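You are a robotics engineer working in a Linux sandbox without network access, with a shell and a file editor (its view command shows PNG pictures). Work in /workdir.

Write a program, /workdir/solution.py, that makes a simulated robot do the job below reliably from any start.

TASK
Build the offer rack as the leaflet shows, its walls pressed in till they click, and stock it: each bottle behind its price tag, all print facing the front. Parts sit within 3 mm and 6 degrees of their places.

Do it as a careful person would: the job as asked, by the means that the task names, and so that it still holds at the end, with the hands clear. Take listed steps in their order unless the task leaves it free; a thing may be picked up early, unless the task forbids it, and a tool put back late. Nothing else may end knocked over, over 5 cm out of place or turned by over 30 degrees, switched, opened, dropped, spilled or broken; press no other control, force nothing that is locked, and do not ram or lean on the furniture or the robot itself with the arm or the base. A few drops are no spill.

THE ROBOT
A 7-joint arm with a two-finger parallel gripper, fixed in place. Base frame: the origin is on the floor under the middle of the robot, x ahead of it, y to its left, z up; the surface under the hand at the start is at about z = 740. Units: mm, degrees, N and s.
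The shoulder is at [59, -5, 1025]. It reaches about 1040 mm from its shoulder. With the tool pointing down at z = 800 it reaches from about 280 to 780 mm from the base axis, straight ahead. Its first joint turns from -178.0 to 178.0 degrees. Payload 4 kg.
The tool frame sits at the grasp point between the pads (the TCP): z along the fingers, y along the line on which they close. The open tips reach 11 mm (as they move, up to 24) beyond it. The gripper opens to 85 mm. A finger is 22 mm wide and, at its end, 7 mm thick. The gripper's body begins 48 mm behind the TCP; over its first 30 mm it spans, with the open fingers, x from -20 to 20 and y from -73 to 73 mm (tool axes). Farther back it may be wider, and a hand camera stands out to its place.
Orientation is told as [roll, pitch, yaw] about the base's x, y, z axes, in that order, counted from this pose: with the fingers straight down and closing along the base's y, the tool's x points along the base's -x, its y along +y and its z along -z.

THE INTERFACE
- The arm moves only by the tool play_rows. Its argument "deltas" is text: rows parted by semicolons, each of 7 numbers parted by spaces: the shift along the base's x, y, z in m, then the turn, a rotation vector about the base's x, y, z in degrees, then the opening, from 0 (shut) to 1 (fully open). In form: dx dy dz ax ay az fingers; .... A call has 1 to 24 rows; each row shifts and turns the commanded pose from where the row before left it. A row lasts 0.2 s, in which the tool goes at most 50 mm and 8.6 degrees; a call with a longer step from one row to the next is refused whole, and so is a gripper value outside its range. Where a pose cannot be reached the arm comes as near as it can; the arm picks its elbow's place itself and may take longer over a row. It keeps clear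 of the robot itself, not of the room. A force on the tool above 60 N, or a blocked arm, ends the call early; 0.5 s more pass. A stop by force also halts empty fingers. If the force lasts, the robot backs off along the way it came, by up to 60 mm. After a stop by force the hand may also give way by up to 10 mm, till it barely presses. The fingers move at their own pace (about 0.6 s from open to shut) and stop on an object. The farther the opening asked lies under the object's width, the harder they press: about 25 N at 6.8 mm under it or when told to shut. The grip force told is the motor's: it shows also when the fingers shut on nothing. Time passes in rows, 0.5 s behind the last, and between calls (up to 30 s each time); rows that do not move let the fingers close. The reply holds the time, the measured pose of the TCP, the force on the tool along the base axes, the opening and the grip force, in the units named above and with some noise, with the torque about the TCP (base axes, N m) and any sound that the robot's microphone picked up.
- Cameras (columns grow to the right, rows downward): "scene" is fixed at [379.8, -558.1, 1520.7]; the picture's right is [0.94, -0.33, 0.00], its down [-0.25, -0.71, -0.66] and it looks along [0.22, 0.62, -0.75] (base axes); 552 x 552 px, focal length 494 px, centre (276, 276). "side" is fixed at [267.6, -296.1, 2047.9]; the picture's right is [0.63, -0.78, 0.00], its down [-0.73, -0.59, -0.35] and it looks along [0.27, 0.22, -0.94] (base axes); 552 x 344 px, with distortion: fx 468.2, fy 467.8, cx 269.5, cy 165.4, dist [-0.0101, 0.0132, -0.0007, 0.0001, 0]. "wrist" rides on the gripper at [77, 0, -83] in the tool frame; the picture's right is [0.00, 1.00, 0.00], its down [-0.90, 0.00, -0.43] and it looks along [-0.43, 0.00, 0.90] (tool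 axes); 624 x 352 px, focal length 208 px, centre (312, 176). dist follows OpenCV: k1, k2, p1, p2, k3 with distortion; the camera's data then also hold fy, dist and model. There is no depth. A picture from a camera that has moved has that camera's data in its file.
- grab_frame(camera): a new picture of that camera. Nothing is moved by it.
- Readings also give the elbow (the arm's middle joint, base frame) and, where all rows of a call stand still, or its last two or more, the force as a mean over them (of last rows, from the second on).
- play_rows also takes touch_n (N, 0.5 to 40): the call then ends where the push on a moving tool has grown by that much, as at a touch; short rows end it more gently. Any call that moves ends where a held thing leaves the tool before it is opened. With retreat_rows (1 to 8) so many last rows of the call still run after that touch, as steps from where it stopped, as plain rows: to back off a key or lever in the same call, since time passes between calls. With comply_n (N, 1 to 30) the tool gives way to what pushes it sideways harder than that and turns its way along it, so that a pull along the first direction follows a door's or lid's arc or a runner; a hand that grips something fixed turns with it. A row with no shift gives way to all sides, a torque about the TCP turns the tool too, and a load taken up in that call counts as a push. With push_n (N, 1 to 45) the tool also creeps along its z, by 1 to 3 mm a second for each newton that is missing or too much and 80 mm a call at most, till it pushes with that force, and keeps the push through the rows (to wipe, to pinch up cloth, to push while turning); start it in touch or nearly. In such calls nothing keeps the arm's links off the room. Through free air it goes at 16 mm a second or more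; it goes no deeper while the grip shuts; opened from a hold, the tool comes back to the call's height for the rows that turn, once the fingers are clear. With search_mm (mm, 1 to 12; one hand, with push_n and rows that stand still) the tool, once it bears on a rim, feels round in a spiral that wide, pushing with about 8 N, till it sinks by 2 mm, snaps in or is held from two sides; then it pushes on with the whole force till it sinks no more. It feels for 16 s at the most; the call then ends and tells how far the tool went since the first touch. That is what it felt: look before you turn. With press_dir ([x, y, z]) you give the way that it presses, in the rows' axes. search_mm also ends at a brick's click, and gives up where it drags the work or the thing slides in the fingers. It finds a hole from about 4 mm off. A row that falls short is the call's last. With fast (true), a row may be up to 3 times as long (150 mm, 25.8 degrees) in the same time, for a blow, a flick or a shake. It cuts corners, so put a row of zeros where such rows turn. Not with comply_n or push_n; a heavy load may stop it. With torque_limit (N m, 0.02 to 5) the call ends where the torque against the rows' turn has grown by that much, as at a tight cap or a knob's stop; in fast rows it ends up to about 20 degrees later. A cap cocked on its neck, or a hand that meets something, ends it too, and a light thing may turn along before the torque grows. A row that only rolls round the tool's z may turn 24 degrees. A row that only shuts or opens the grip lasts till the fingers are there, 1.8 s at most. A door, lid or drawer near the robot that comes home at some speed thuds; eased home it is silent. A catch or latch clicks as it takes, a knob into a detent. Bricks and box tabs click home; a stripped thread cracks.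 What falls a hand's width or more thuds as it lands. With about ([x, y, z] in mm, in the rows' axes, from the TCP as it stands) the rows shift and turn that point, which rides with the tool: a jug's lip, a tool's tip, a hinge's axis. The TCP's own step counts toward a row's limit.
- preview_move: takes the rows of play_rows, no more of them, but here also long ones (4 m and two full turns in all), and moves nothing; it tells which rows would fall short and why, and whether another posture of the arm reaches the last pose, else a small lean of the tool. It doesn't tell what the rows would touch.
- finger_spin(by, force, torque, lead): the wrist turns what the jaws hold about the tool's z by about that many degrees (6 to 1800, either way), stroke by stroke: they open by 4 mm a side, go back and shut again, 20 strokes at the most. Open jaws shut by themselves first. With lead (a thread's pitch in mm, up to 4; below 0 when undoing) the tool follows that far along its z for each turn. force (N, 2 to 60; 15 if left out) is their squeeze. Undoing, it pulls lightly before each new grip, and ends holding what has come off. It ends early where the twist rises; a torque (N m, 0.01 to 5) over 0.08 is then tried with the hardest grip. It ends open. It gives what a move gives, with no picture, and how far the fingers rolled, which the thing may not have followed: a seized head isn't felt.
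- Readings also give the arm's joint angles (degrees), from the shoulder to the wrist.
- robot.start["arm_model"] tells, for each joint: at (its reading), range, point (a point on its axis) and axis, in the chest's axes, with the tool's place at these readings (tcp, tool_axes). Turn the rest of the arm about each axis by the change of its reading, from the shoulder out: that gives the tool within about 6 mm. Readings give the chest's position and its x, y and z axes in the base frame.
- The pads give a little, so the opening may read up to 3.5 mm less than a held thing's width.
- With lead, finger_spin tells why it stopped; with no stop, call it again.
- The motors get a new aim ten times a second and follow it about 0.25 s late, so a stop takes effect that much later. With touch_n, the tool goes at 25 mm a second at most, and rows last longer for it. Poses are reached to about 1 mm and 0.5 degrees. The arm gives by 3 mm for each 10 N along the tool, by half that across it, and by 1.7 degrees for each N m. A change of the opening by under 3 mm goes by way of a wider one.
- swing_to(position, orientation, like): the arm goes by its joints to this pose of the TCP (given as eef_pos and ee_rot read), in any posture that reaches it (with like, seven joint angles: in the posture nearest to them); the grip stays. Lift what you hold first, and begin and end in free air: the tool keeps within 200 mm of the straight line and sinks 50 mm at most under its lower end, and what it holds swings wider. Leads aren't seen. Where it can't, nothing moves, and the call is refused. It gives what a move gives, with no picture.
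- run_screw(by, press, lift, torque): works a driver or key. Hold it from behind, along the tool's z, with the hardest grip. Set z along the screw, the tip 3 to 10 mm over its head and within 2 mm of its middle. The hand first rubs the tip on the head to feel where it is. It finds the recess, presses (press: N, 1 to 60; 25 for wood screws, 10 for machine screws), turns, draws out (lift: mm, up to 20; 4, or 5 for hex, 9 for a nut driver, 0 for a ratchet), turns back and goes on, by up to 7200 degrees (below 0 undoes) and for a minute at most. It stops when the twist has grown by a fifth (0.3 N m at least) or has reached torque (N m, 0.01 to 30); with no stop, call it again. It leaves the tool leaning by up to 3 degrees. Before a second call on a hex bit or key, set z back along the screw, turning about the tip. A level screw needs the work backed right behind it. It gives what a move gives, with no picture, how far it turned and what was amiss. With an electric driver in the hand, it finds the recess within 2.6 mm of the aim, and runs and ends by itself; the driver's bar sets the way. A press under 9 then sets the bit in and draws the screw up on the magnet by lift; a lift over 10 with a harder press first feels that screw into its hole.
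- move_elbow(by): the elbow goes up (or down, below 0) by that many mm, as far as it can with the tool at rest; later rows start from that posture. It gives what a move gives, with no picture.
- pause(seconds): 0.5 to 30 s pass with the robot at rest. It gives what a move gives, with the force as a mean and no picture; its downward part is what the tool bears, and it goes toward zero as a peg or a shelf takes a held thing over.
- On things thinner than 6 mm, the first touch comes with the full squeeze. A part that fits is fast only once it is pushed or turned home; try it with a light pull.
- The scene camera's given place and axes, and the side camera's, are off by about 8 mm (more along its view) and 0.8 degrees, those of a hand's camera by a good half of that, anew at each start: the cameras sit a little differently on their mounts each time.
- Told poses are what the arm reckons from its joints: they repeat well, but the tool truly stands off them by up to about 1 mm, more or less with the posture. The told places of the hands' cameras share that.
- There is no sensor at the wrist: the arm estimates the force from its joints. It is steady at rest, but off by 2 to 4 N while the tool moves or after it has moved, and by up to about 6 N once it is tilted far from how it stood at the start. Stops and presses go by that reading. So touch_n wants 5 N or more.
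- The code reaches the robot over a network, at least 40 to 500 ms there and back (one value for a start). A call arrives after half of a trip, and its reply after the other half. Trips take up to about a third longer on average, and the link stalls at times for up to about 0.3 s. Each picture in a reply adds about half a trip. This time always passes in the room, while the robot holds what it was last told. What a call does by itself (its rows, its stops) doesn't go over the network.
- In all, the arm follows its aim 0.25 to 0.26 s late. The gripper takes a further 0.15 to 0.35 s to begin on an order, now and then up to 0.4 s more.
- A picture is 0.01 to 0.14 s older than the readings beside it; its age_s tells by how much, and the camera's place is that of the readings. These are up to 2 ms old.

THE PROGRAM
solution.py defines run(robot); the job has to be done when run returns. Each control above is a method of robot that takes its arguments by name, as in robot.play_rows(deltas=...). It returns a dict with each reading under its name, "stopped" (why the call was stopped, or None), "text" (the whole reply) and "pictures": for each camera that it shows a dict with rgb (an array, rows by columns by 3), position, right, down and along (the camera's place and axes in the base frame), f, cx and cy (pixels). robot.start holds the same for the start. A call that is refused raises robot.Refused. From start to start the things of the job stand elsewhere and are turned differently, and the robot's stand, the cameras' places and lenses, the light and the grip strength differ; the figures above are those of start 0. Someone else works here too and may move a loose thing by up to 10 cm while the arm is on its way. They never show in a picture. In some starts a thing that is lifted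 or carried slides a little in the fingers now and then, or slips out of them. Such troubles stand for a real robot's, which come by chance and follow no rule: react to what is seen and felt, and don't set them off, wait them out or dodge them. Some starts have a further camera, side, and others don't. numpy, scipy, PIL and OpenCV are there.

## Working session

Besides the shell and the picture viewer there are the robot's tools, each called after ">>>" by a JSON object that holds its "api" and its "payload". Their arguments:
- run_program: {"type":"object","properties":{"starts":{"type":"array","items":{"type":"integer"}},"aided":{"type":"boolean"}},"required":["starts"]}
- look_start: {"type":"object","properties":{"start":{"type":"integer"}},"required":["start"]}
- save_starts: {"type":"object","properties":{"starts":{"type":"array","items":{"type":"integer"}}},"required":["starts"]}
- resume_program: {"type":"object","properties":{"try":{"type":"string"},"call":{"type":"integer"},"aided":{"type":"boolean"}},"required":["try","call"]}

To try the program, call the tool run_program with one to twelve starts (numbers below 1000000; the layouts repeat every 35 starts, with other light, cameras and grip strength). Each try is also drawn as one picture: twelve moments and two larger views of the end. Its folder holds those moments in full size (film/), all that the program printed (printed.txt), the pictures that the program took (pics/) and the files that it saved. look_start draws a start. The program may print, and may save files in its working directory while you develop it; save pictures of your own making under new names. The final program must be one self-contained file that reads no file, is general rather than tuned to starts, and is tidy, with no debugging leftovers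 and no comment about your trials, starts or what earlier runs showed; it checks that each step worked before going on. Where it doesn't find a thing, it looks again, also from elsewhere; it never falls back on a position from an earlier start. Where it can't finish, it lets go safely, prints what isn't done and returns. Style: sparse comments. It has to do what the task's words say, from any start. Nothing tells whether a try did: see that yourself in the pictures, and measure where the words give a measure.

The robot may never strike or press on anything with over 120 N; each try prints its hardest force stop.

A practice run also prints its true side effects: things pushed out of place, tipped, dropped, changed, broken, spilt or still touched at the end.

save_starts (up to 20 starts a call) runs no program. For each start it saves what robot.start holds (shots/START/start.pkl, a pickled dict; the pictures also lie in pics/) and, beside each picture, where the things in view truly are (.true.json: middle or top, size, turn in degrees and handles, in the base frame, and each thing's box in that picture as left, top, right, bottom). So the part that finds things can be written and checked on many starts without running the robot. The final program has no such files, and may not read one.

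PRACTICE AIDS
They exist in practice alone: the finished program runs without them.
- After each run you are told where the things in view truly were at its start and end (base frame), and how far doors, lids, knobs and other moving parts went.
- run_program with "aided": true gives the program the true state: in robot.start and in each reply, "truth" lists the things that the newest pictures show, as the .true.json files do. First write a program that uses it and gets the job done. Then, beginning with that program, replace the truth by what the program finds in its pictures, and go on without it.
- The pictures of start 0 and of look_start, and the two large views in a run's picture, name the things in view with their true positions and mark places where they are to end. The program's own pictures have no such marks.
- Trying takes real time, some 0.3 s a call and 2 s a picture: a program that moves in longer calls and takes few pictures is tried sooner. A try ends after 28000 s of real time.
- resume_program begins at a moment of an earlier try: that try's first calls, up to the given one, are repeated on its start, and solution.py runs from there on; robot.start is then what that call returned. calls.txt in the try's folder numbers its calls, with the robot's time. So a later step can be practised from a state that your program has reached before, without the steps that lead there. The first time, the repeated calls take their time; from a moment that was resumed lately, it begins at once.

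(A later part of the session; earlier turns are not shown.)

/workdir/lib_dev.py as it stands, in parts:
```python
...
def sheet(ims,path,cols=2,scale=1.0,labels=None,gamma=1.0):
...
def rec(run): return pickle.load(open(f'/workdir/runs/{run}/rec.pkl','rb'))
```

```bash
cd /workdir && cat lib_dev.py dev/true_world.py dev/exp_right.py dev/measure.py dev/measure2.py build_true.sh build_exp.sh dev/fake.py
```

```text
import pickle, json, glob, numpy as np, cv2
def start(i): return pickle.load(open(f'/workdir/shots/{i}/start.pkl','rb'))
def truth(i):
    out={}
    for f in glob.glob(f'/workdir/shots/{i}/pics/*.true.json'):
        for t in json.load(open(f))['things']:
            out[(t['name'],tuple(t['centre']))]=t
    return sorted(out.values(), key=lambda t:t['name'])
def sheet(ims,path,cols=2,scale=1.0,labels=None,gamma=1.0):
    out=[]
    for k,im in enumerate(ims):
        im=np.ascontiguousarray(im)
        if gamma!=1: im=(255*(im/255.)**gamma).astype(np.uint8)
        if scale!=1: im=cv2.resize(im,None,fx=scale,fy=scale,interpolation=cv2.INTER_CUBIC if scale>1 else cv2.INTER_AREA)
        im=im.copy()
        cv2.putText(im,str(labels[k] if labels else k),(4,20),0,.7,(0,255,0),2); out.append(im)
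    h=max(o.shape[0] for o in out);w=max(o.shape[1] for o in out)
    out=[np.pad(o,((0,h-o.shape[0]),(0,w-o.shape[1]),(0,0))) for o in out]
    while len(out)%cols: out.append(out[0]*0)
    cv2.imwrite(path,np.vstack([np.hstack(out[i:i+cols]) for i in range(0,len(out),cols)])[...,::-1])
def rec(run): return pickle.load(open(f'/workdir/runs/{run}/rec.pkl','rb'))

import pickle, time, traceback
KIND={'rack plinth':PLINTH,'red header board':HEADER,'blue front fence':FENCE,'grey divider':DIVIDER,'brown price tag':IRON_TAG,'purple price tag':LUTEIN_TAG,'small iron bottle':IRON,'small lutein bottle':LUTEIN,'leaflet':LEAFLET}
REC=[];LAST={}
def tpose(t):
    p=flat(*t['centre'][:2],t['yaw']+(90 if 'div' in t['name'] else 0),t['centre'][2]-t['size'][2]/2)
    return p@flat(0,-96.5,0,0) if t['name']=='leaflet' else p
class World:
    def __init__(s): s.things=[];s.plinth=None
    @property
    def seated(s): return [t for t in s.things if t.place is not None]
    def part_at(s,place): return next((t for t in s.seated if np.linalg.norm(t.place.p-place.p)<8),None)
    def obstacles(s,*skip): return np.vstack([np.array([[0,0,0.]])]+[t.skin for t in s.things if t not in skip])
    def bare_table(s,m):
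        g=np.mgrid[300:900:12,-300:700:12].reshape(2,-1).T
        return g[(g[:,0]>s.x0+m)&(g[:,0]<s.x0+430-m)&(abs(g[:,1]-s.plinth.pose.p[1])<350-m)]
    def move_rack(s,p):
        s.plinth.pose=p
        for t in s.seated: t.pose=p@t.place
    def view(s,pic,tool,gap,part,hold):
        v=dict(pic=pic,tool=(tool.p,tool.R),gap=gap,part=part and part.shape.name,hold=part and (hold.p,hold.R),truth=LAST['truth'],t=LAST['t'])
        REC.append(v);return v
    def find_all(s,views):
        seen={}
        for v in views:
            for t in v['truth']:
                if t['name'] in KIND and not(t['name']=='leaflet' and t['centre'][1]<-300) and not any(k[0]==t['name'] and np.hypot(k[1]-t['centre'][0],k[2]-t['centre'][1])<15 for k in seen): seen[(t['name'],*t['centre'][:2])]=t
        lying=[t for t in seen.values() if t['tilt']>10]
        if lying: raise SystemError('lying '+str([(t['name'],t['centre'],t['tilt']) for t in lying]))
        old=s.seated
        s.things=[Thing(KIND[t['name']],tpose(t)) for t in seen.values()]
        s.plinth=next(t for t in s.things if t.shape is PLINTH)
        for t in s.things:
            for o in old:
                if o.shape is t.shape and np.linalg.norm((s.plinth.pose@o.place).p-t.pose.p)<6: t.place=o.place
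        if not old: s.x0=min(t.pose.p[0] for t in s.things)-40
        return len([t for t in s.things if t.shape is not LEAFLET])==12
    def calibrate(s,views): pass
    def update(s,views,things):
        miss=[]
        for th in things:
            c=[tpose(t) for t in views[-1]['truth']+views[0]['truth'] if KIND.get(t['name']) is th.shape]
            c=min(c,key=lambda p:np.linalg.norm(p.p-th.pose.p),default=None)
            if c is None or np.linalg.norm(c.p-th.pose.p)>10: miss.append(th);print('moved',th.pose.p,c and c.p);continue
            if th.shape.period==180 and abs(wrap(c.yaw-th.pose.yaw))>90: c=c@HALF_TURN
            if th is s.plinth: s.move_rack(c)
            else: th.pose=c
        return miss
    def hold_seen(s,v,part,hold):
        exp=Pose(*v['tool'])@hold.inverse();mid=exp.apply(part.shape.height/2*UP)
        c=[t for t in v['truth'] if KIND.get(t['name']) is part.shape]
        t=min(c,key=lambda t:np.linalg.norm(t['centre']-mid),default=None)
        if t:
            d=(t['centre']-mid)@exp.R
            if np.linalg.norm(d)>2.5 or t['tilt']>1: print('in hand',part.shape.name,d.round(1),'tilt',t['tilt'],'yaw',round(wrap(tpose(t).yaw-exp.yaw,part.shape.period)))
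            return Pose(hold.p-d*(1,0,1),hold.R)
        return hold
class Spy:
    def __init__(s,r): s.r=r;s.start=r.start;s.Refused=r.Refused;s.log=open('log.txt','w')
    def __getattr__(s,n):
        def f(**k):
            try: r=getattr(s.r,n)(**k)
            except s.r.Refused as e: s.log.write(f'{n} REFUSED {e}\n');raise
            if 'truth' in r and n=='grab_frame': LAST['truth']=r['truth']
            if 't' in r:
                LAST['t']=r['t']
                who='<'.join(fr.name for fr in traceback.extract_stack()[::-1][2:6])
                s.log.write(f"{r['t']} {n[:5]} {who} { {a:b for a,b in k.items() if a not in('deltas','position','orientation','like','press_dir')} } {r['eef_pos']} {r['ee_rot']} F{r['force']} g{r['finger_gap']}/{r['grasp_force']} q{np.round(r['joint angles']).astype(int).tolist()} {r.get('heard','')} {(r['stopped'] or '')[:90]}\n");s.log.flush()
            return r
        return f
def run(robot):
    t0=time.time();job=Job(Spy(robot))
    try: job.run()
    except Exception as e: print('ERR',repr(e)[:400],[f.name for f in traceback.extract_tb(e.__traceback__)])
    pickle.dump(REC,open('rec.pkl','wb'))
    print('seated',len(job.world.seated),'real',round(time.time()-t0),'cpu',round(time.process_time()),'pics',len(REC))

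def lying_angle(shape):
    w=shape.foot[1]
    return -np.degrees(np.arctan2((w-shape.thick)/2,shape.height-FOOT))
def find_true(job,shape,near):
    v=job.look()
    c=[t for t in v['truth'] if KIND.get(t['name']) is shape]
    return min(c,key=lambda t:np.hypot(t['centre'][0]-near[0],t['centre'][1]-near[1]),default=None)
def foot_holds(shape):
    x0=min(shape.foot[0]/2+2,36)
    for side,x,flip,skew in product((1,-1),(x0,-x0),(0,180),SKEW):
        R=rot(2,skew)@rot(0,-90*side)@rot(2,flip)@TOOL_DOWN
        tip=np.array([x,side*(shape.thick/2+11*abs(np.sin(np.radians(skew)))),FOOT/2])
        yield Pose(tip-tip_reach(FOOT)*R[:,2],R),x
SKEW=(0,)
def right(job,part):
    arm,w,shape=job.arm,job.world,part.shape
    ob=w.obstacles(part);best=(np.inf,)
    for hold,x in foot_holds(shape):
        tool=part.pose@hold
        if tool.R[2,2]>-0.7: continue
        c=strain(tool.raised(4),24,ob)
        if not np.isfinite(c): continue
        for b in [t for t in w.things if isinstance(t.shape,Bottle)]:
            near=nearby(w.obstacles(part,b),b.pose)
            for yaw in range(0,360,20):
                rest=flat(*b.pose.p[:2],yaw,TABLE+85)@flat(np.sign(x)*(36-abs(x)),0,0,0)
                t=rest@hold
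                cc=c+posture(t,t.raised(30),t.shifted(-40*t.R[:,2]))[0]
                if cc<best[0]:
                    cl=hand_clearance(t,20,near)
                    cc+=12*max(0,1-cl/24)**2 if cl>4 else np.inf
                    if t.p[1]-330*t.R[1,2]<w.plinth.pose.p[1]-400: cc+=5
                    if cc<best[0]: best=(cc,hold,rest,b)
    c,hold,rest,b=best
    tool=part.pose@hold
    job.open_hand(24);job.travel(tool.raised(HOVER),tool);arm.go(tool.raised(15))
    left=arm.lower(tool.raised(-5),5)-5
    arm.grip(0);g=arm.opening
    arm.part,arm.hold=part,hold
    shape.width,old=FOOT,shape.width
    try:
        arm.rise(HOVER)
        t=find_true(job,shape,tool.p);m1=f"lifted tilt {t and t['tilt']} gap {g} {arm.opening}"
        goal=rest@hold
        job.travel(goal.raised(30),goal)
        t=find_true(job,shape,rest.p);m2=f"over {t and t['tilt']} {t and rest.local(np.array(t['centre'])).round()-(0,0,30+shape.height/2)}"
        l2=arm.lower(goal.raised(-8),5)-8
        arm.part=None;arm.grip(22)
        arm.slide(arm.aim.shifted(-40*arm.aim.R[:,2]),6)
    finally: shape.width=old
    t=find_true(job,shape,rest.p)
    print(f"c {c:.1f} left {left:.1f} {m1} {m2} l2 {l2:.1f} => {t and t['tilt']} {t and rest.local(np.array(t['centre'])).round()-(0,0,shape.height/2)}")
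    part.pose=tpose(t) if t and t['tilt']<5 else None
def run(robot):
    job=Job(Spy(robot));arm,w=job.arm,job.world
    k=int(round(robot.start['eef_pos'][0]*10+robot.start['eef_pos'][1]*10))
    job.survey()
    shape=PICK[k%len(PICK)]
    part=min((t for t in w.things if t.shape is shape),key=lambda t:abs(np.hypot(*t.pose.p[:2])-520))
    g=w.bare_table(0);r=np.hypot(*g.T);g=g[(r>430)&(r<690)]
    tree=cKDTree(w.obstacles(part)[:,:2]);best=(0,)
    L=shape.height
    for s in g[::2]:
        for yaw in range(0,360,30):
            f=flat(*s,yaw);pts=f.apply(sheet((-shape.length/2,-L-5,0),(shape.length,0,0),(0,L+60,0),25))
            if pts[:,0].min()<w.x0+15: continue
            c=tree.query(pts[:,:2])[0].min()
            if c>best[0] and np.isfinite(posture(f@Pose(np.array([0,15,40.]),rot(0,-30)@rot(2,90)@TOOL_DOWN))[0]) and np.isfinite(posture(f@Pose(np.array([0,0,L]),rot(2,0)@TOOL_DOWN))[0]): best=(c,f)
    f=best[1];print(shape.name,'room',round(best[0]))
    m=best_move(shape,part,[f,f@HALF_TURN],w.obstacles(part),w.obstacles(part))
    job.open_hand(m.pick.gap);job.travel(m.pick.entry.raised(HOVER),m.pick.closing);arm.lower(m.pick.entry);arm.slide(m.pick.closing,6)
    job.close_on(part,m.pick.hold)
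    w.hold_seen=lambda v,p,h:h
    job.stand(m.goal)
    w.things.remove(part)
    here=f
    global SKEW
    for trial in ((0,),(20,-20)):
        SKEW=trial
        job.open_hand(0)
        R=rot(0,-10)@rot(2,90)@TOOL_DOWN
        push=lambda y:here@Pose(np.array([0,y,L+10]),R)
        w.things.append(Thing(shape,here));job.travel(push(40).raised(30));w.things.pop()
        arm.go(push(40));arm.slide(push(-12),5);arm.go(push(30).raised(90))
        t=find_true(job,shape,here.p)
        if t is None or t['tilt']<60: print('not lying',t);break
        yaw=here.yaw+wrap(tpose(t).yaw-here.yaw,180)
        R=rot(2,yaw)@rot(0,t['tilt'])
        part.pose=Pose(np.array(t['centre'])-R[:,2]*L/2,R);w.things.append(part)
        right(job,part)
        if part.pose is None: break
        m=best_move(shape,part,[f,f@HALF_TURN],w.obstacles(part),w.obstacles(part))
        job.open_hand(m.pick.gap);job.travel(m.pick.entry.raised(HOVER),m.pick.closing);arm.lower(m.pick.entry);arm.slide(m.pick.closing,6)
        job.close_on(part,m.pick.hold)
        job.stand(m.goal);w.things.remove(part)
PICK=(FENCE,DIVIDER,IRON_TAG,HEADER)
import sys; sys.path.insert(0,'/workdir')
from lib_dev import *
from scipy.optimize import least_squares
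from scipy.spatial.transform import Rotation as Rot
from scipy.ndimage import map_coordinates, gaussian_filter1d
P=pickle.load(open('/workdir/runs/005_start0/pics.pkl','rb'))
V=[g['pictures']['wrist'] for t,r,g in P]
def cam(v,c):
    R=np.array([v['right'],v['down'],v['along']]).T
    U,_,W=np.linalg.svd(R);R=U@W
    return v['position']+R@c[:3], R@Rot.from_rotvec(c[3:6],degrees=True).as_matrix(), v['f']*(1+c[6])
def proj(v,c,X):
    p,R,f=cam(v,c); Y=(X-p)@R
    return Y[...,:2]/Y[...,2:]*f+[v['cx']-.5,v['cy']-.5]
def place(pose,X):
    a=np.radians(pose[2]);R=np.array([[np.cos(a),-np.sin(a),0],[np.sin(a),np.cos(a),0],[0,0,1]])
    return X@R.T+[pose[0],pose[1],740]
def rect(cx,cy,w,h,z):
    c=np.array([[cx-w/2,cy-h/2,z],[cx+w/2,cy-h/2,z],[cx+w/2,cy+h/2,z],[cx-w/2,cy+h/2,z]])
    t=np.linspace(.1,.9,14)[:,None]
    return np.vstack([c[i]+t*(c[(i+1)%4]-c[i]) for i in range(4)]),np.vstack([np.tile((c[(i+1)%4]-c[i])/np.linalg.norm(c[(i+1)%4]-c[i]),(14,1)) for i in range(4)])
def find(v,c,pose,X,T,w):
    u=proj(v,c,place(pose,X));t=proj(v,c,place(pose,X+T))-u;t/=np.linalg.norm(t,axis=1)[:,None]
    n=np.c_[-t[:,1],t[:,0]];s=np.arange(-w-2,w+2.01,.25)
    im=v['rgb'].astype(float).mean(2)
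    pr=np.mean([map_coordinates(im,(u[:,None]+k*t[:,None]+s[None,:,None]*n[:,None])[...,::-1].transpose(2,0,1),order=1) for k in(-1,0,1)],0)
    g=np.abs(gaussian_filter1d(pr,2.5,order=1,axis=1));g[:,:8]=0;g[:,-8:]=0
    k=g.argmax(1);r=np.arange(len(k));a,b,d=g[r,k-1],g[r,k],g[r,k+1]
    o=s[k]+.25*.5*(a-d)/(a-2*b+d-1e-9)
    ok=(u[:,0]>5)&(u[:,0]<619)&(u[:,1]>5)&(u[:,1]<215)&(b>1)
    return u+o[:,None]*n,n,ok
if __name__=='__main__':
    x=np.r_[504,32,-100,np.zeros(7)]
    X,T=rect(0,0,152,172,22)
    for w in (9,6,3,2,2):
        M=[find(v,x[3:],x[:3],X,T,w) for v in V[:8]]
        def res(x): return np.concatenate([(((proj(v,x[3:],place(x[:3],X))-q)*n).sum(1))[ok] for v,(q,n,ok) in zip(V,M)])
        s=least_squares(res,x,loss='cauchy',f_scale=w/6,x_scale=[1]*9+[.01]);x=s.x;print(x.round(3),np.median(abs(s.fun)))
    np.save('/tmp/cal0.npy',x)
    gx,gy=np.meshgrid(np.arange(-90,90,.2),np.arange(100,-100,-.2));G=np.stack([gx,gy,gx*0+22],-1)
    ims=[]
    for v in V[:8]:
        u=proj(v,x[3:],place(x[:3],G)).astype('f4');ims.append(cv2.remap(v['rgb'],u[...,0],u[...,1],cv2.INTER_CUBIC))
    m=np.median(ims,0).astype('u1').copy()
    for k in range(-80,90,20):
        cv2.putText(m,str(k),(int((k+90)*5)-8,15),0,.45,(255,0,0));cv2.line(m,(int((k+90)*5),18),(int((k+90)*5),28),(255,0,0))
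        cv2.putText(m,str(k),(0,int((100-k)*5)+4),0,.45,(255,0,0));cv2.line(m,(30,int((100-k)*5)),(40,int((100-k)*5)),(255,0,0))
    cv2.imwrite('/tmp/a.png',m[...,::-1])
from measure import *
np.set_printoptions(suppress=True,linewidth=150)
x=np.load('/tmp/cal0.npy')
g=np.array([[0,63.5,111,23.5],[-59,7.5,13,77],[0,7.5,13,77],[59,7.5,13,77],[0,-48,111,13],[-29.5,-69,41,13],[29.5,-69,41,13],[0,0,152,172]],float)
def model(g):
    r=[rect(*q,22) for q in g]; return np.vstack([a for a,b in r]),np.vstack([b for a,b in r])
for w in (2,1.5,1.5):
    X,T=model(g)
    M=[find(v,x[3:],x[:3],X,T,w) for v in V[:8]]
    def res(y):
        X,_=model(np.vstack([y[9:].reshape(-1,4)]))
        c=np.r_[y[3:9],0]
        return np.r_[np.concatenate([(((proj(v,c,place(y[:3],X))-q)*n).sum(1))[ok] for v,(q,n,ok) in zip(V,M)]),30*y[-4:-2]]
    s=least_squares(res,np.r_[x[:9],g.ravel()],loss='cauchy',f_scale=.3);x=np.r_[s.x[:9],0];g=s.x[9:].reshape(-1,4);print(x.round(3),np.median(abs(s.fun)))
print(g.round(2))
np.save('/tmp/cal1.npy',x)
c=x[3:]
def plane(v,pose,off,ax,W,H):
    a,b=np.meshgrid(np.arange(-W,W,1/6),np.arange(H,-6,-1/6))
    G=np.stack([a,a*0+off,b] if ax==0 else [a*0+off,a,b],-1)
    u=proj(v,c,place(pose,G)).astype('f4');im=cv2.remap(v['rgb'],u[...,0],u[...,1],cv2.INTER_CUBIC)
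    im=(255*(im/255)**.7).astype('u1')
    for k in range(-W//10*10+10,W,10): cv2.line(im,((k+W)*6,0),((k+W)*6,8),(255,0,0));cv2.putText(im,str(k),((k+W)*6-8,22),0,.4,(255,0,0))
    for k in range(0,H,10): cv2.line(im,(0,(H-k)*6),(10,(H-k)*6),(255,0,0));cv2.putText(im,str(k),(12,(H-k)*6+4),0,.4,(255,0,0))
    return im
sheet([plane(V[9],(508,182,-88),2,1,70,62),plane(V[12],(654,200,-99),-2,0,70,62),plane(V[13],(475,-294,-92),-1.5,0,70,90),plane(V[17],(536,-152,-90),0,0,70,90)],'/tmp/a.png',2)
cd /workdir; cat src/a_geometry.py src/b_shapes.py src/c_kin.py src/e_plan.py src/f_arm.py src/g_job.py dev/true_world.py > solution.py; python3 -c "import solution"
cd /workdir; cat src/a_geometry.py src/b_shapes.py src/c_kin.py src/e_plan.py src/f_arm.py src/g_job.py dev/true_world.py $1 > solution.py; python3 -c "import solution"
"""Kinematic stand-in: runs Job over the saved layouts without the simulator."""
import sys,time,pickle,traceback; sys.path.insert(0,'/workdir')
import lib_dev
src=''.join(open(f'/workdir/src/{n}.py').read() for n in('a_geometry','b_shapes','c_kin','e_plan','f_arm','g_job'))
exec(src)
KIND={'rack plinth':PLINTH,'red header board':HEADER,'blue front fence':FENCE,'grey divider':DIVIDER,'brown price tag':IRON_TAG,'purple price tag':LUTEIN_TAG,'small iron bottle':IRON,'small lutein bottle':LUTEIN,'leaflet':LEAFLET}
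def tpose(t):
    p=flat(*t['centre'][:2],t['yaw']+(90 if 'div' in t['name'] else 0),TABLE)
    return p@flat(0,-96.5,0,0) if t['name']=='leaflet' else p
class World:
    def __init__(s): s.things=[];s.plinth=None
    def load(s,T):
        s.things=[Thing(KIND[t['name']],tpose(t)) for t in T if t['name'] in KIND]
        s.plinth=next(t for t in s.things if t.shape is PLINTH);s.x0=min(t.pose.p[0] for t in s.things)-40;s.y0=s.plinth.pose.p[1]
    @property
    def seated(s): return [t for t in s.things if t.place is not None]
    def part_at(s,place): return next((t for t in s.seated if np.linalg.norm(t.place.p-place.p)<8),None)
    def obstacles(s,*skip): return np.vstack([np.array([[0,0,0.]])]+[t.skin for t in s.things if t not in skip])
    def bare_table(s,m):
        g=np.mgrid[300:900:12,-300:700:12].reshape(2,-1).T
        return g[(g[:,0]>s.x0+m)&(g[:,0]<s.x0+430-m)&(abs(g[:,1]-s.y0)<350-m)]
    def move_rack(s,p):
        s.plinth.pose=p
        for t in s.seated: t.pose=p@t.place
    def view(s,*a): return None
    def find_all(s,views):
        if not s.things: s.load(s.T)
        return True
    def calibrate(s,views): pass
    def update(s,views,things): return []
    def hold_seen(s,v,part,hold): return hold
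class Robot:
    class Refused(Exception): pass
    def __init__(s,st):
        s.start=st;s.q=np.array(st['joint angles'],float);s.pose=Arm(s).pose;s.gap=85;s.t=0;s.pics=0;s.width=0;s.high=[]
    def rep(s):
        return {'eef_pos':s.pose.p,'ee_rot':Rotation.from_matrix(s.pose.R@TOOL_DOWN).as_euler('xyz',degrees=True),'joint angles':s.q,'finger_gap':max(s.gap,s.width),'stopped':None,'force':[0,0,0],'heard':'snap'}
    def play_rows(s,deltas,**k):
        for r in deltas.split(';'):
            v=np.array(r.split(),float);s.pose=s.pose.stepped(np.r_[v[:3]*1000,v[3:6]]);s.gap=v[6]*85;s.t+=.2
            if not np.isfinite(postures(s.pose)[1].min()): s.bad=getattr(s,'bad',0)+1
            else: s.q=nearest_posture(s.pose,s.q)
        s.t+=.8
        return s.rep()
    def swing_to(s,position,orientation,like):
        s.pose=Pose(np.array(position),Rotation.from_euler('xyz',orientation,degrees=True).as_matrix()@TOOL_DOWN);s.t+=1+abs(np.array(like)-s.q).max()/20;s.q=np.array(like)
        return s.rep()
    def grab_frame(s,camera): s.pics+=1;return {'pictures':{'wrist':None}}
def sim(i,verbose=False):
    r=Robot(lib_dev.start(i));job=Job(r);job.world.T=lib_dev.truth(i)
    oc=job.close_on
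    def close_on(part,hold): r.width=part.shape.width;oc(part,hold)
    job.close_on=close_on
    job.set_down=job.insert=lambda goal: job.arm.go(goal)
    oh=job.arm.holding;job.arm.holding=lambda w: True
    og=job.let_go
    def let_go(p,g): r.width=0;og(p,g)
    job.let_go=let_go
    t0=time.time()
    try: job.run()
    except Exception as e: traceback.print_exc()
    return job,r,time.time()-t0
if __name__=='__main__':
    for i in map(int,sys.argv[1:]) if sys.argv[1:] else range(35):
        job,r,dt=sim(i)
        print(i,'seated',len(job.world.seated),'t',round(r.t),'pics',r.pics,'bad',getattr(r,'bad',0),'cpu',round(dt,1),flush=True)
```

```bash
cd /workdir && python -c "
from lib_dev import *
import numpy as np
r=rec('010_start104')
print(len(r)); v=r[0]; print(v.keys()); print({k:(getattr(x,'shape',x)) for k,x in v['pic'].items()})
for t in v['truth']: print(t)
"; ls shots | head -50; ls runs/010_start104; df -h /workdir | tail -1
```

```text
87
dict_keys(['pic', 'tool', 'gap', 'part', 'hold', 'truth', 't'])
{'position': (3,), 'right': (3,), 'down': (3,), 'along': (3,), 'f': 207.6, 'cx': 312.0, 'cy': 176.0, 'age_s': 0.042, 'rgb': (352, 624, 3)}
{'name': 'rack plinth', 'centre': [546.0, 296.0, 751.0], 'size': [152.0, 172.0, 22.0], 'yaw': -37.0, 'tilt': 0, 'foot_top_z': [740.0, 762.0]}
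{'name': 'brown price tag', 'centre': [341.0, 35.0, 758.0], 'size': [54.0, 12.0, 36.0], 'yaw': -104.0, 'tilt': 0, 'foot_top_z': [740.0, 776.0]}
{'name': 'small iron bottle', 'centre': [495.0, 95.0, 782.0], 'size': [49.0, 49.0, 85.0], 'yaw': -72.0, 'tilt': 0, 'foot_top_z': [740.0, 825.0]}
{'name': 'small iron bottle', 'centre': [599.0, 23.0, 782.0], 'size': [49.0, 49.0, 85.0], 'yaw': -139.0, 'tilt': 0, 'foot_top_z': [740.0, 825.0]}
{'name': 'purple price tag', 'centre': [382.0, 155.0, 758.0], 'size': [54.0, 12.0, 36.0], 'yaw': -22.0, 'tilt': 0, 'foot_top_z': [740.0, 776.0]}
{'name': 'small lutein bottle', 'centre': [477.0, -9.0, 782.0], 'size': [49.0, 49.0, 85.0], 'yaw': -107.0, 'tilt': 0, 'foot_top_z': [740.0, 825.0]}
{'name': 'small lutein bottle', 'centre': [652.0, 138.0, 782.0], 'size': [49.0, 49.0, 85.0], 'yaw': -82.0, 'tilt': 0, 'foot_top_z': [740.0, 825.0]}
{'name': 'grey divider', 'centre': [473.0, 451.0, 768.0], 'size': [12.0, 105.0, 56.0], 'yaw': -79.0, 'tilt': 0, 'foot_top_z': [740.0, 796.0]}
{'name': 'grey divider', 'centre': [531.0, 502.0, 768.0], 'size': [12.0, 105.0, 56.0], 'yaw': -106.0, 'tilt': 0, 'foot_top_z': [740.0, 796.0]}
{'name': 'grey divider', 'centre': [492.0, 588.0, 768.0], 'size': [12.0, 105.0, 56.0], 'yaw': -108.0, 'tilt': 0, 'foot_top_z': [740.0, 796.0]}
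{'name': 'blue front fence', 'centre': [732.0, 354.0, 762.0], 'size': [128.0, 12.0, 44.0], 'yaw': 93.0, 'tilt': 0, 'foot_top_z': [740.0, 784.0]}
{'name': 'red header board', 'centre': [617.0, 527.0, 834.0], 'size': [128.0, 22.0, 188.0], 'yaw': -95.0, 'tilt': 0, 'foot_top_z': [740.0, 928.0]}
0
1
10
11
12
13
14
15
16
17
18
19
2
20
21
22
23
24
25
26
27
28
29
3
30
31
32
33
34
4
5
6
7
8
9
calls.txt
film
film.png
log.txt
pics
printed.txt
rec.pkl
solution.py
/dev/vda        252G  2.9G   79G   4% /
```

```bash
cd /workdir && python -c "
from lib_dev import *
r=rec('010_start104'); sheet([v['pic']['rgb'] for v in r[:10]],'/tmp/a.png',3)
r=rec('010_start106'); sheet([v['pic']['rgb'] for v in r[-6:]]+[v['pic']['rgb'] for v in rec('010_start107')[-6:]],'/tmp/b.png',3)
"
```

```text
(no output)
```

View /tmp/a.png

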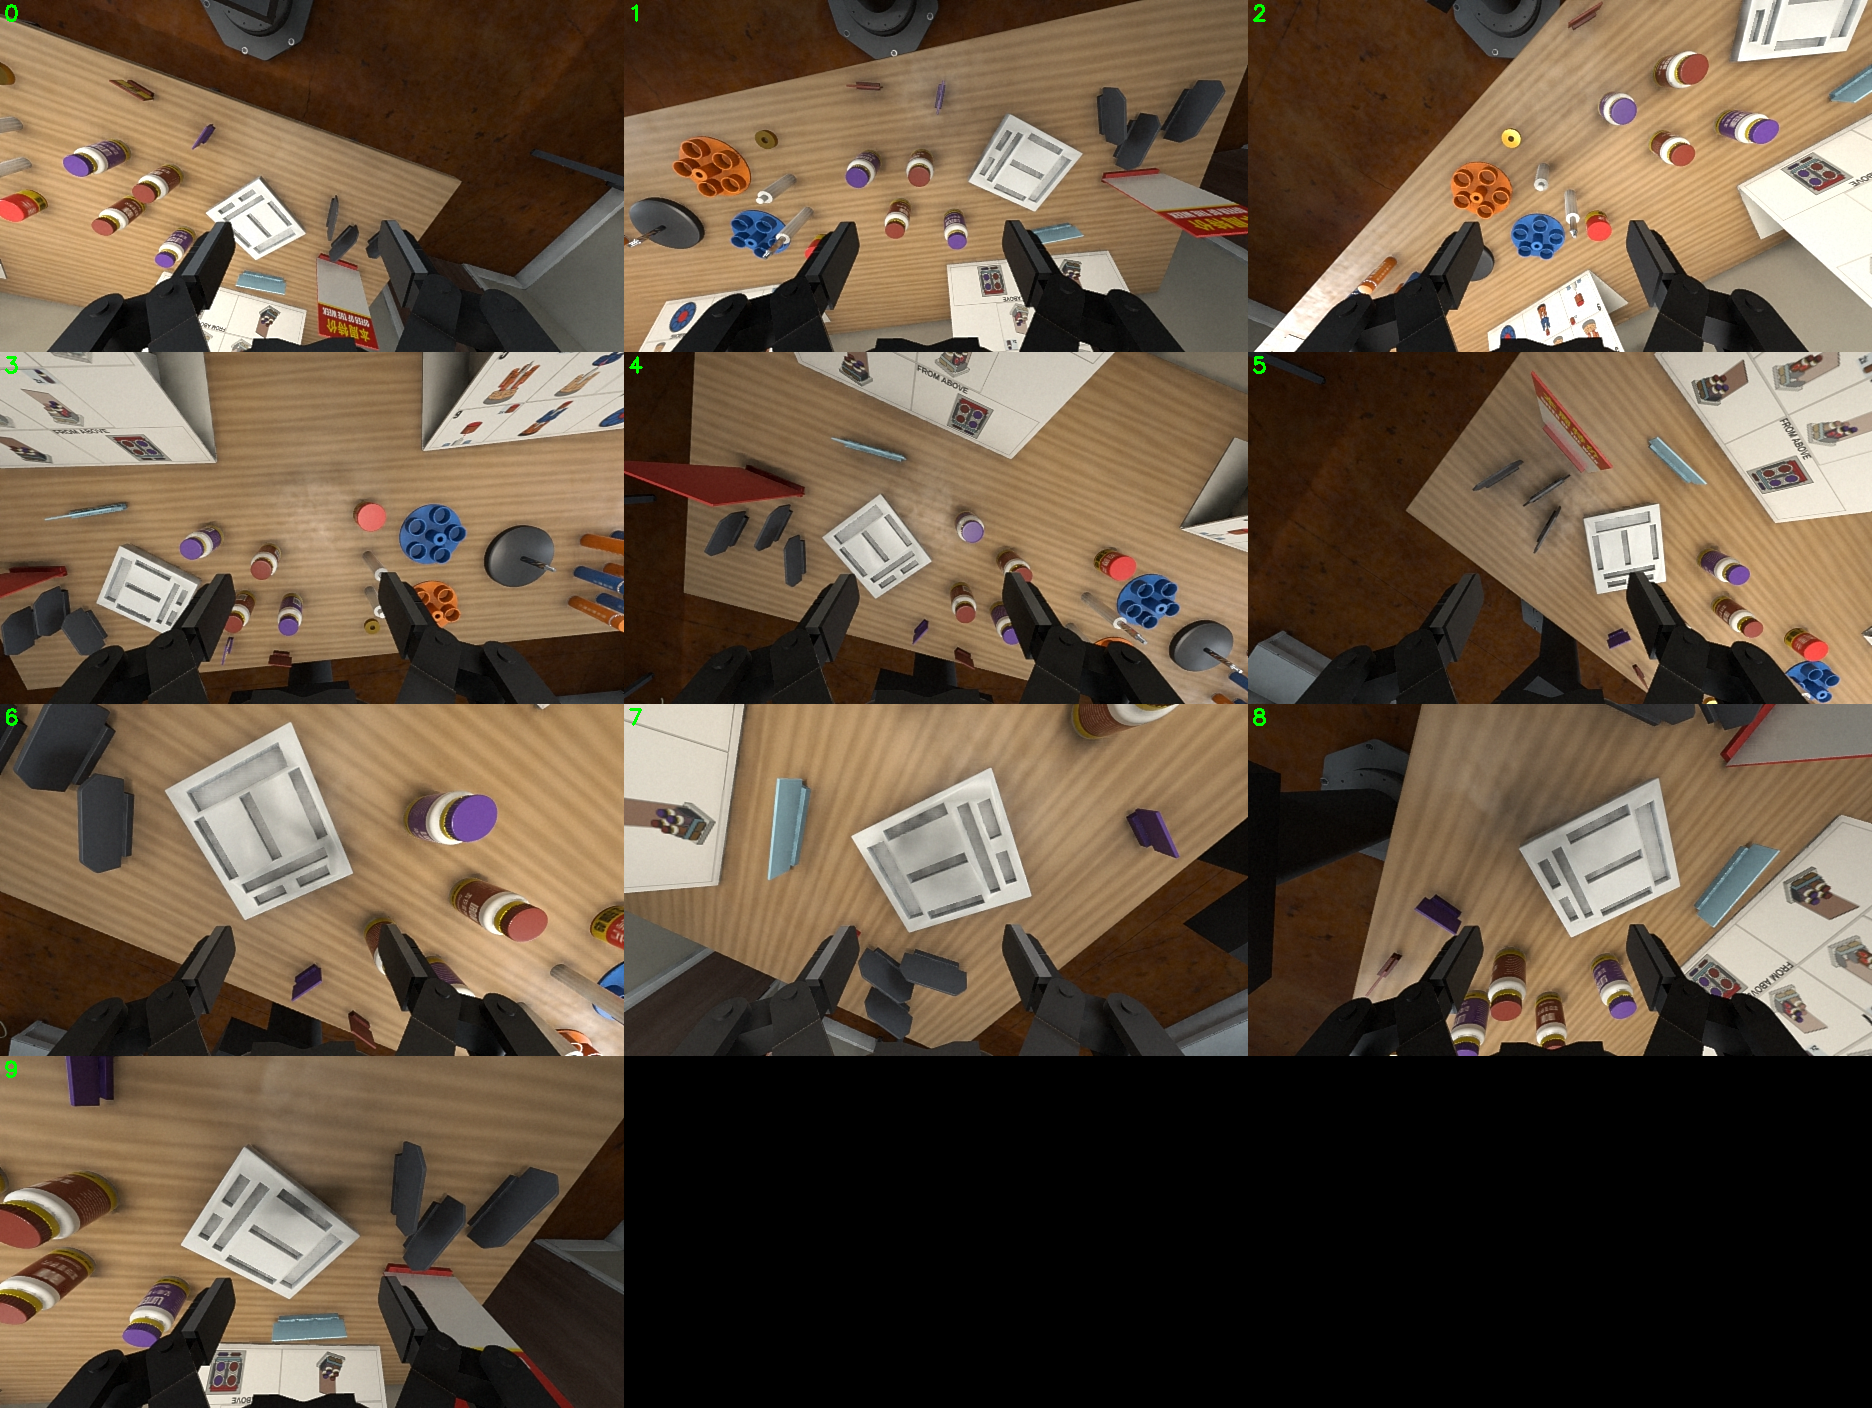

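View /tmp/b.png

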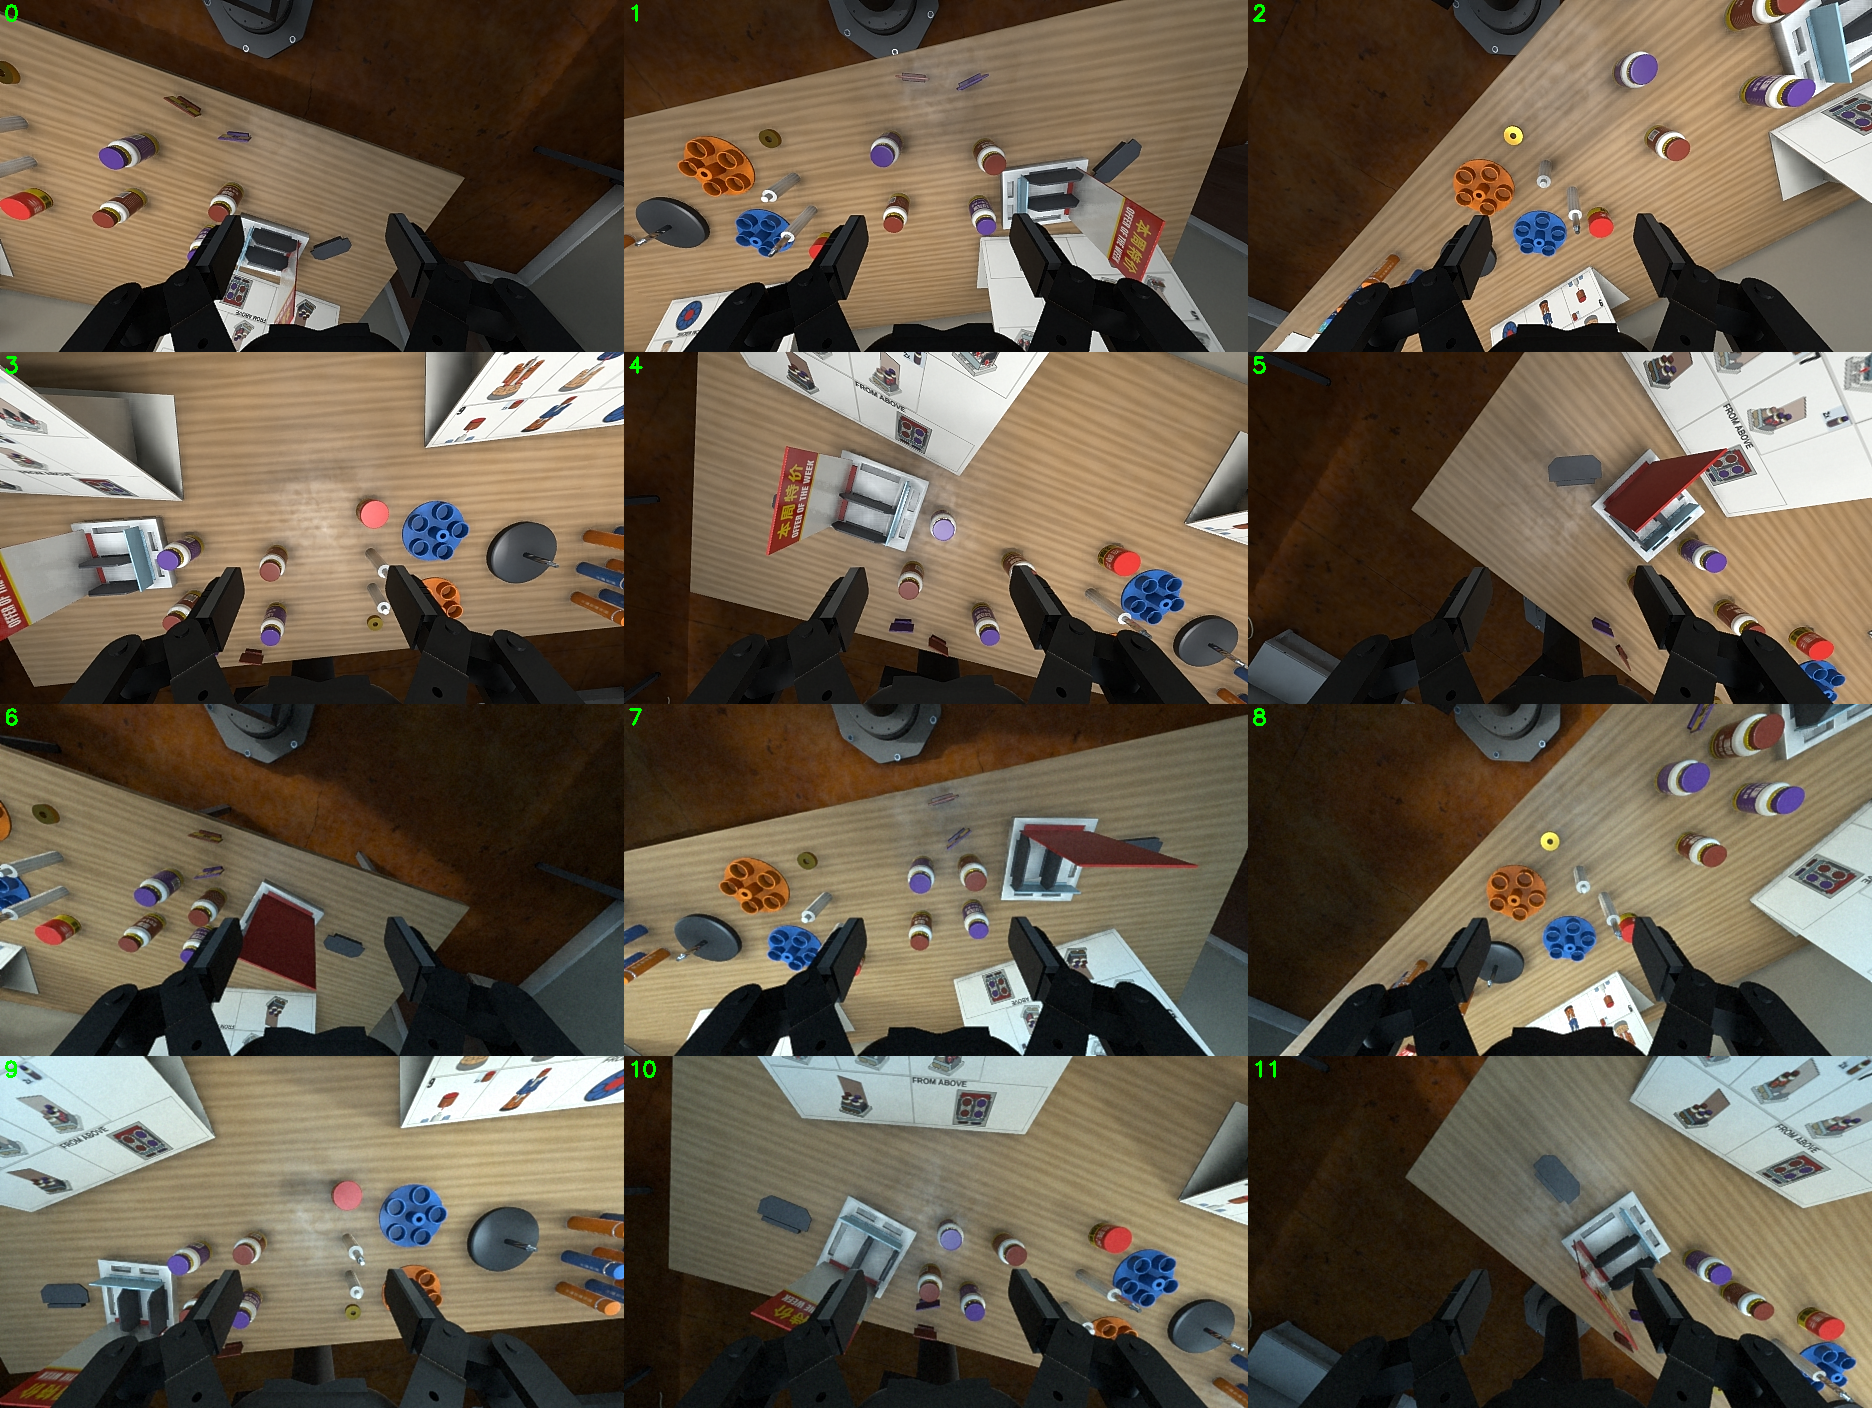

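```bash
cd /workdir && python -c "
from lib_dev import *
r=rec('010_start101')
print([(k,v['part'][:4]) for k,v in enumerate(r) if v['part']])
sheet([r[k]['pic']['rgb'] for k in (10,11,12,13,14,15,16,17,19,22,23,24,25,26,27,40,41,42,43,44,45)],'/tmp/a.png',3,labels=(10,11,12,13,14,15,16,17,19,22,23,24,25,26,27,40,41,42,43,44,45))
for t in r[3]['truth']+r[2]['truth']:
    if 'leaf' in t['name']: print(t)
"
```

```text
[(13, 'head'), (19, 'fron'), (25, 'divi'), (31, 'divi'), (37, 'divi'), (43, 'iron'), (49, 'lute'), (55, 'iron'), (61, 'iron'), (67, 'lute'), (73, 'lute')]
{'name': 'leaflet', 'centre': [751.0, 221.0, 873.0], 'size': [420.0, 193.0, 265.0], 'yaw': -83.0, 'tilt': 0, 'foot_top_z': [740.0, 1005.0]}
```

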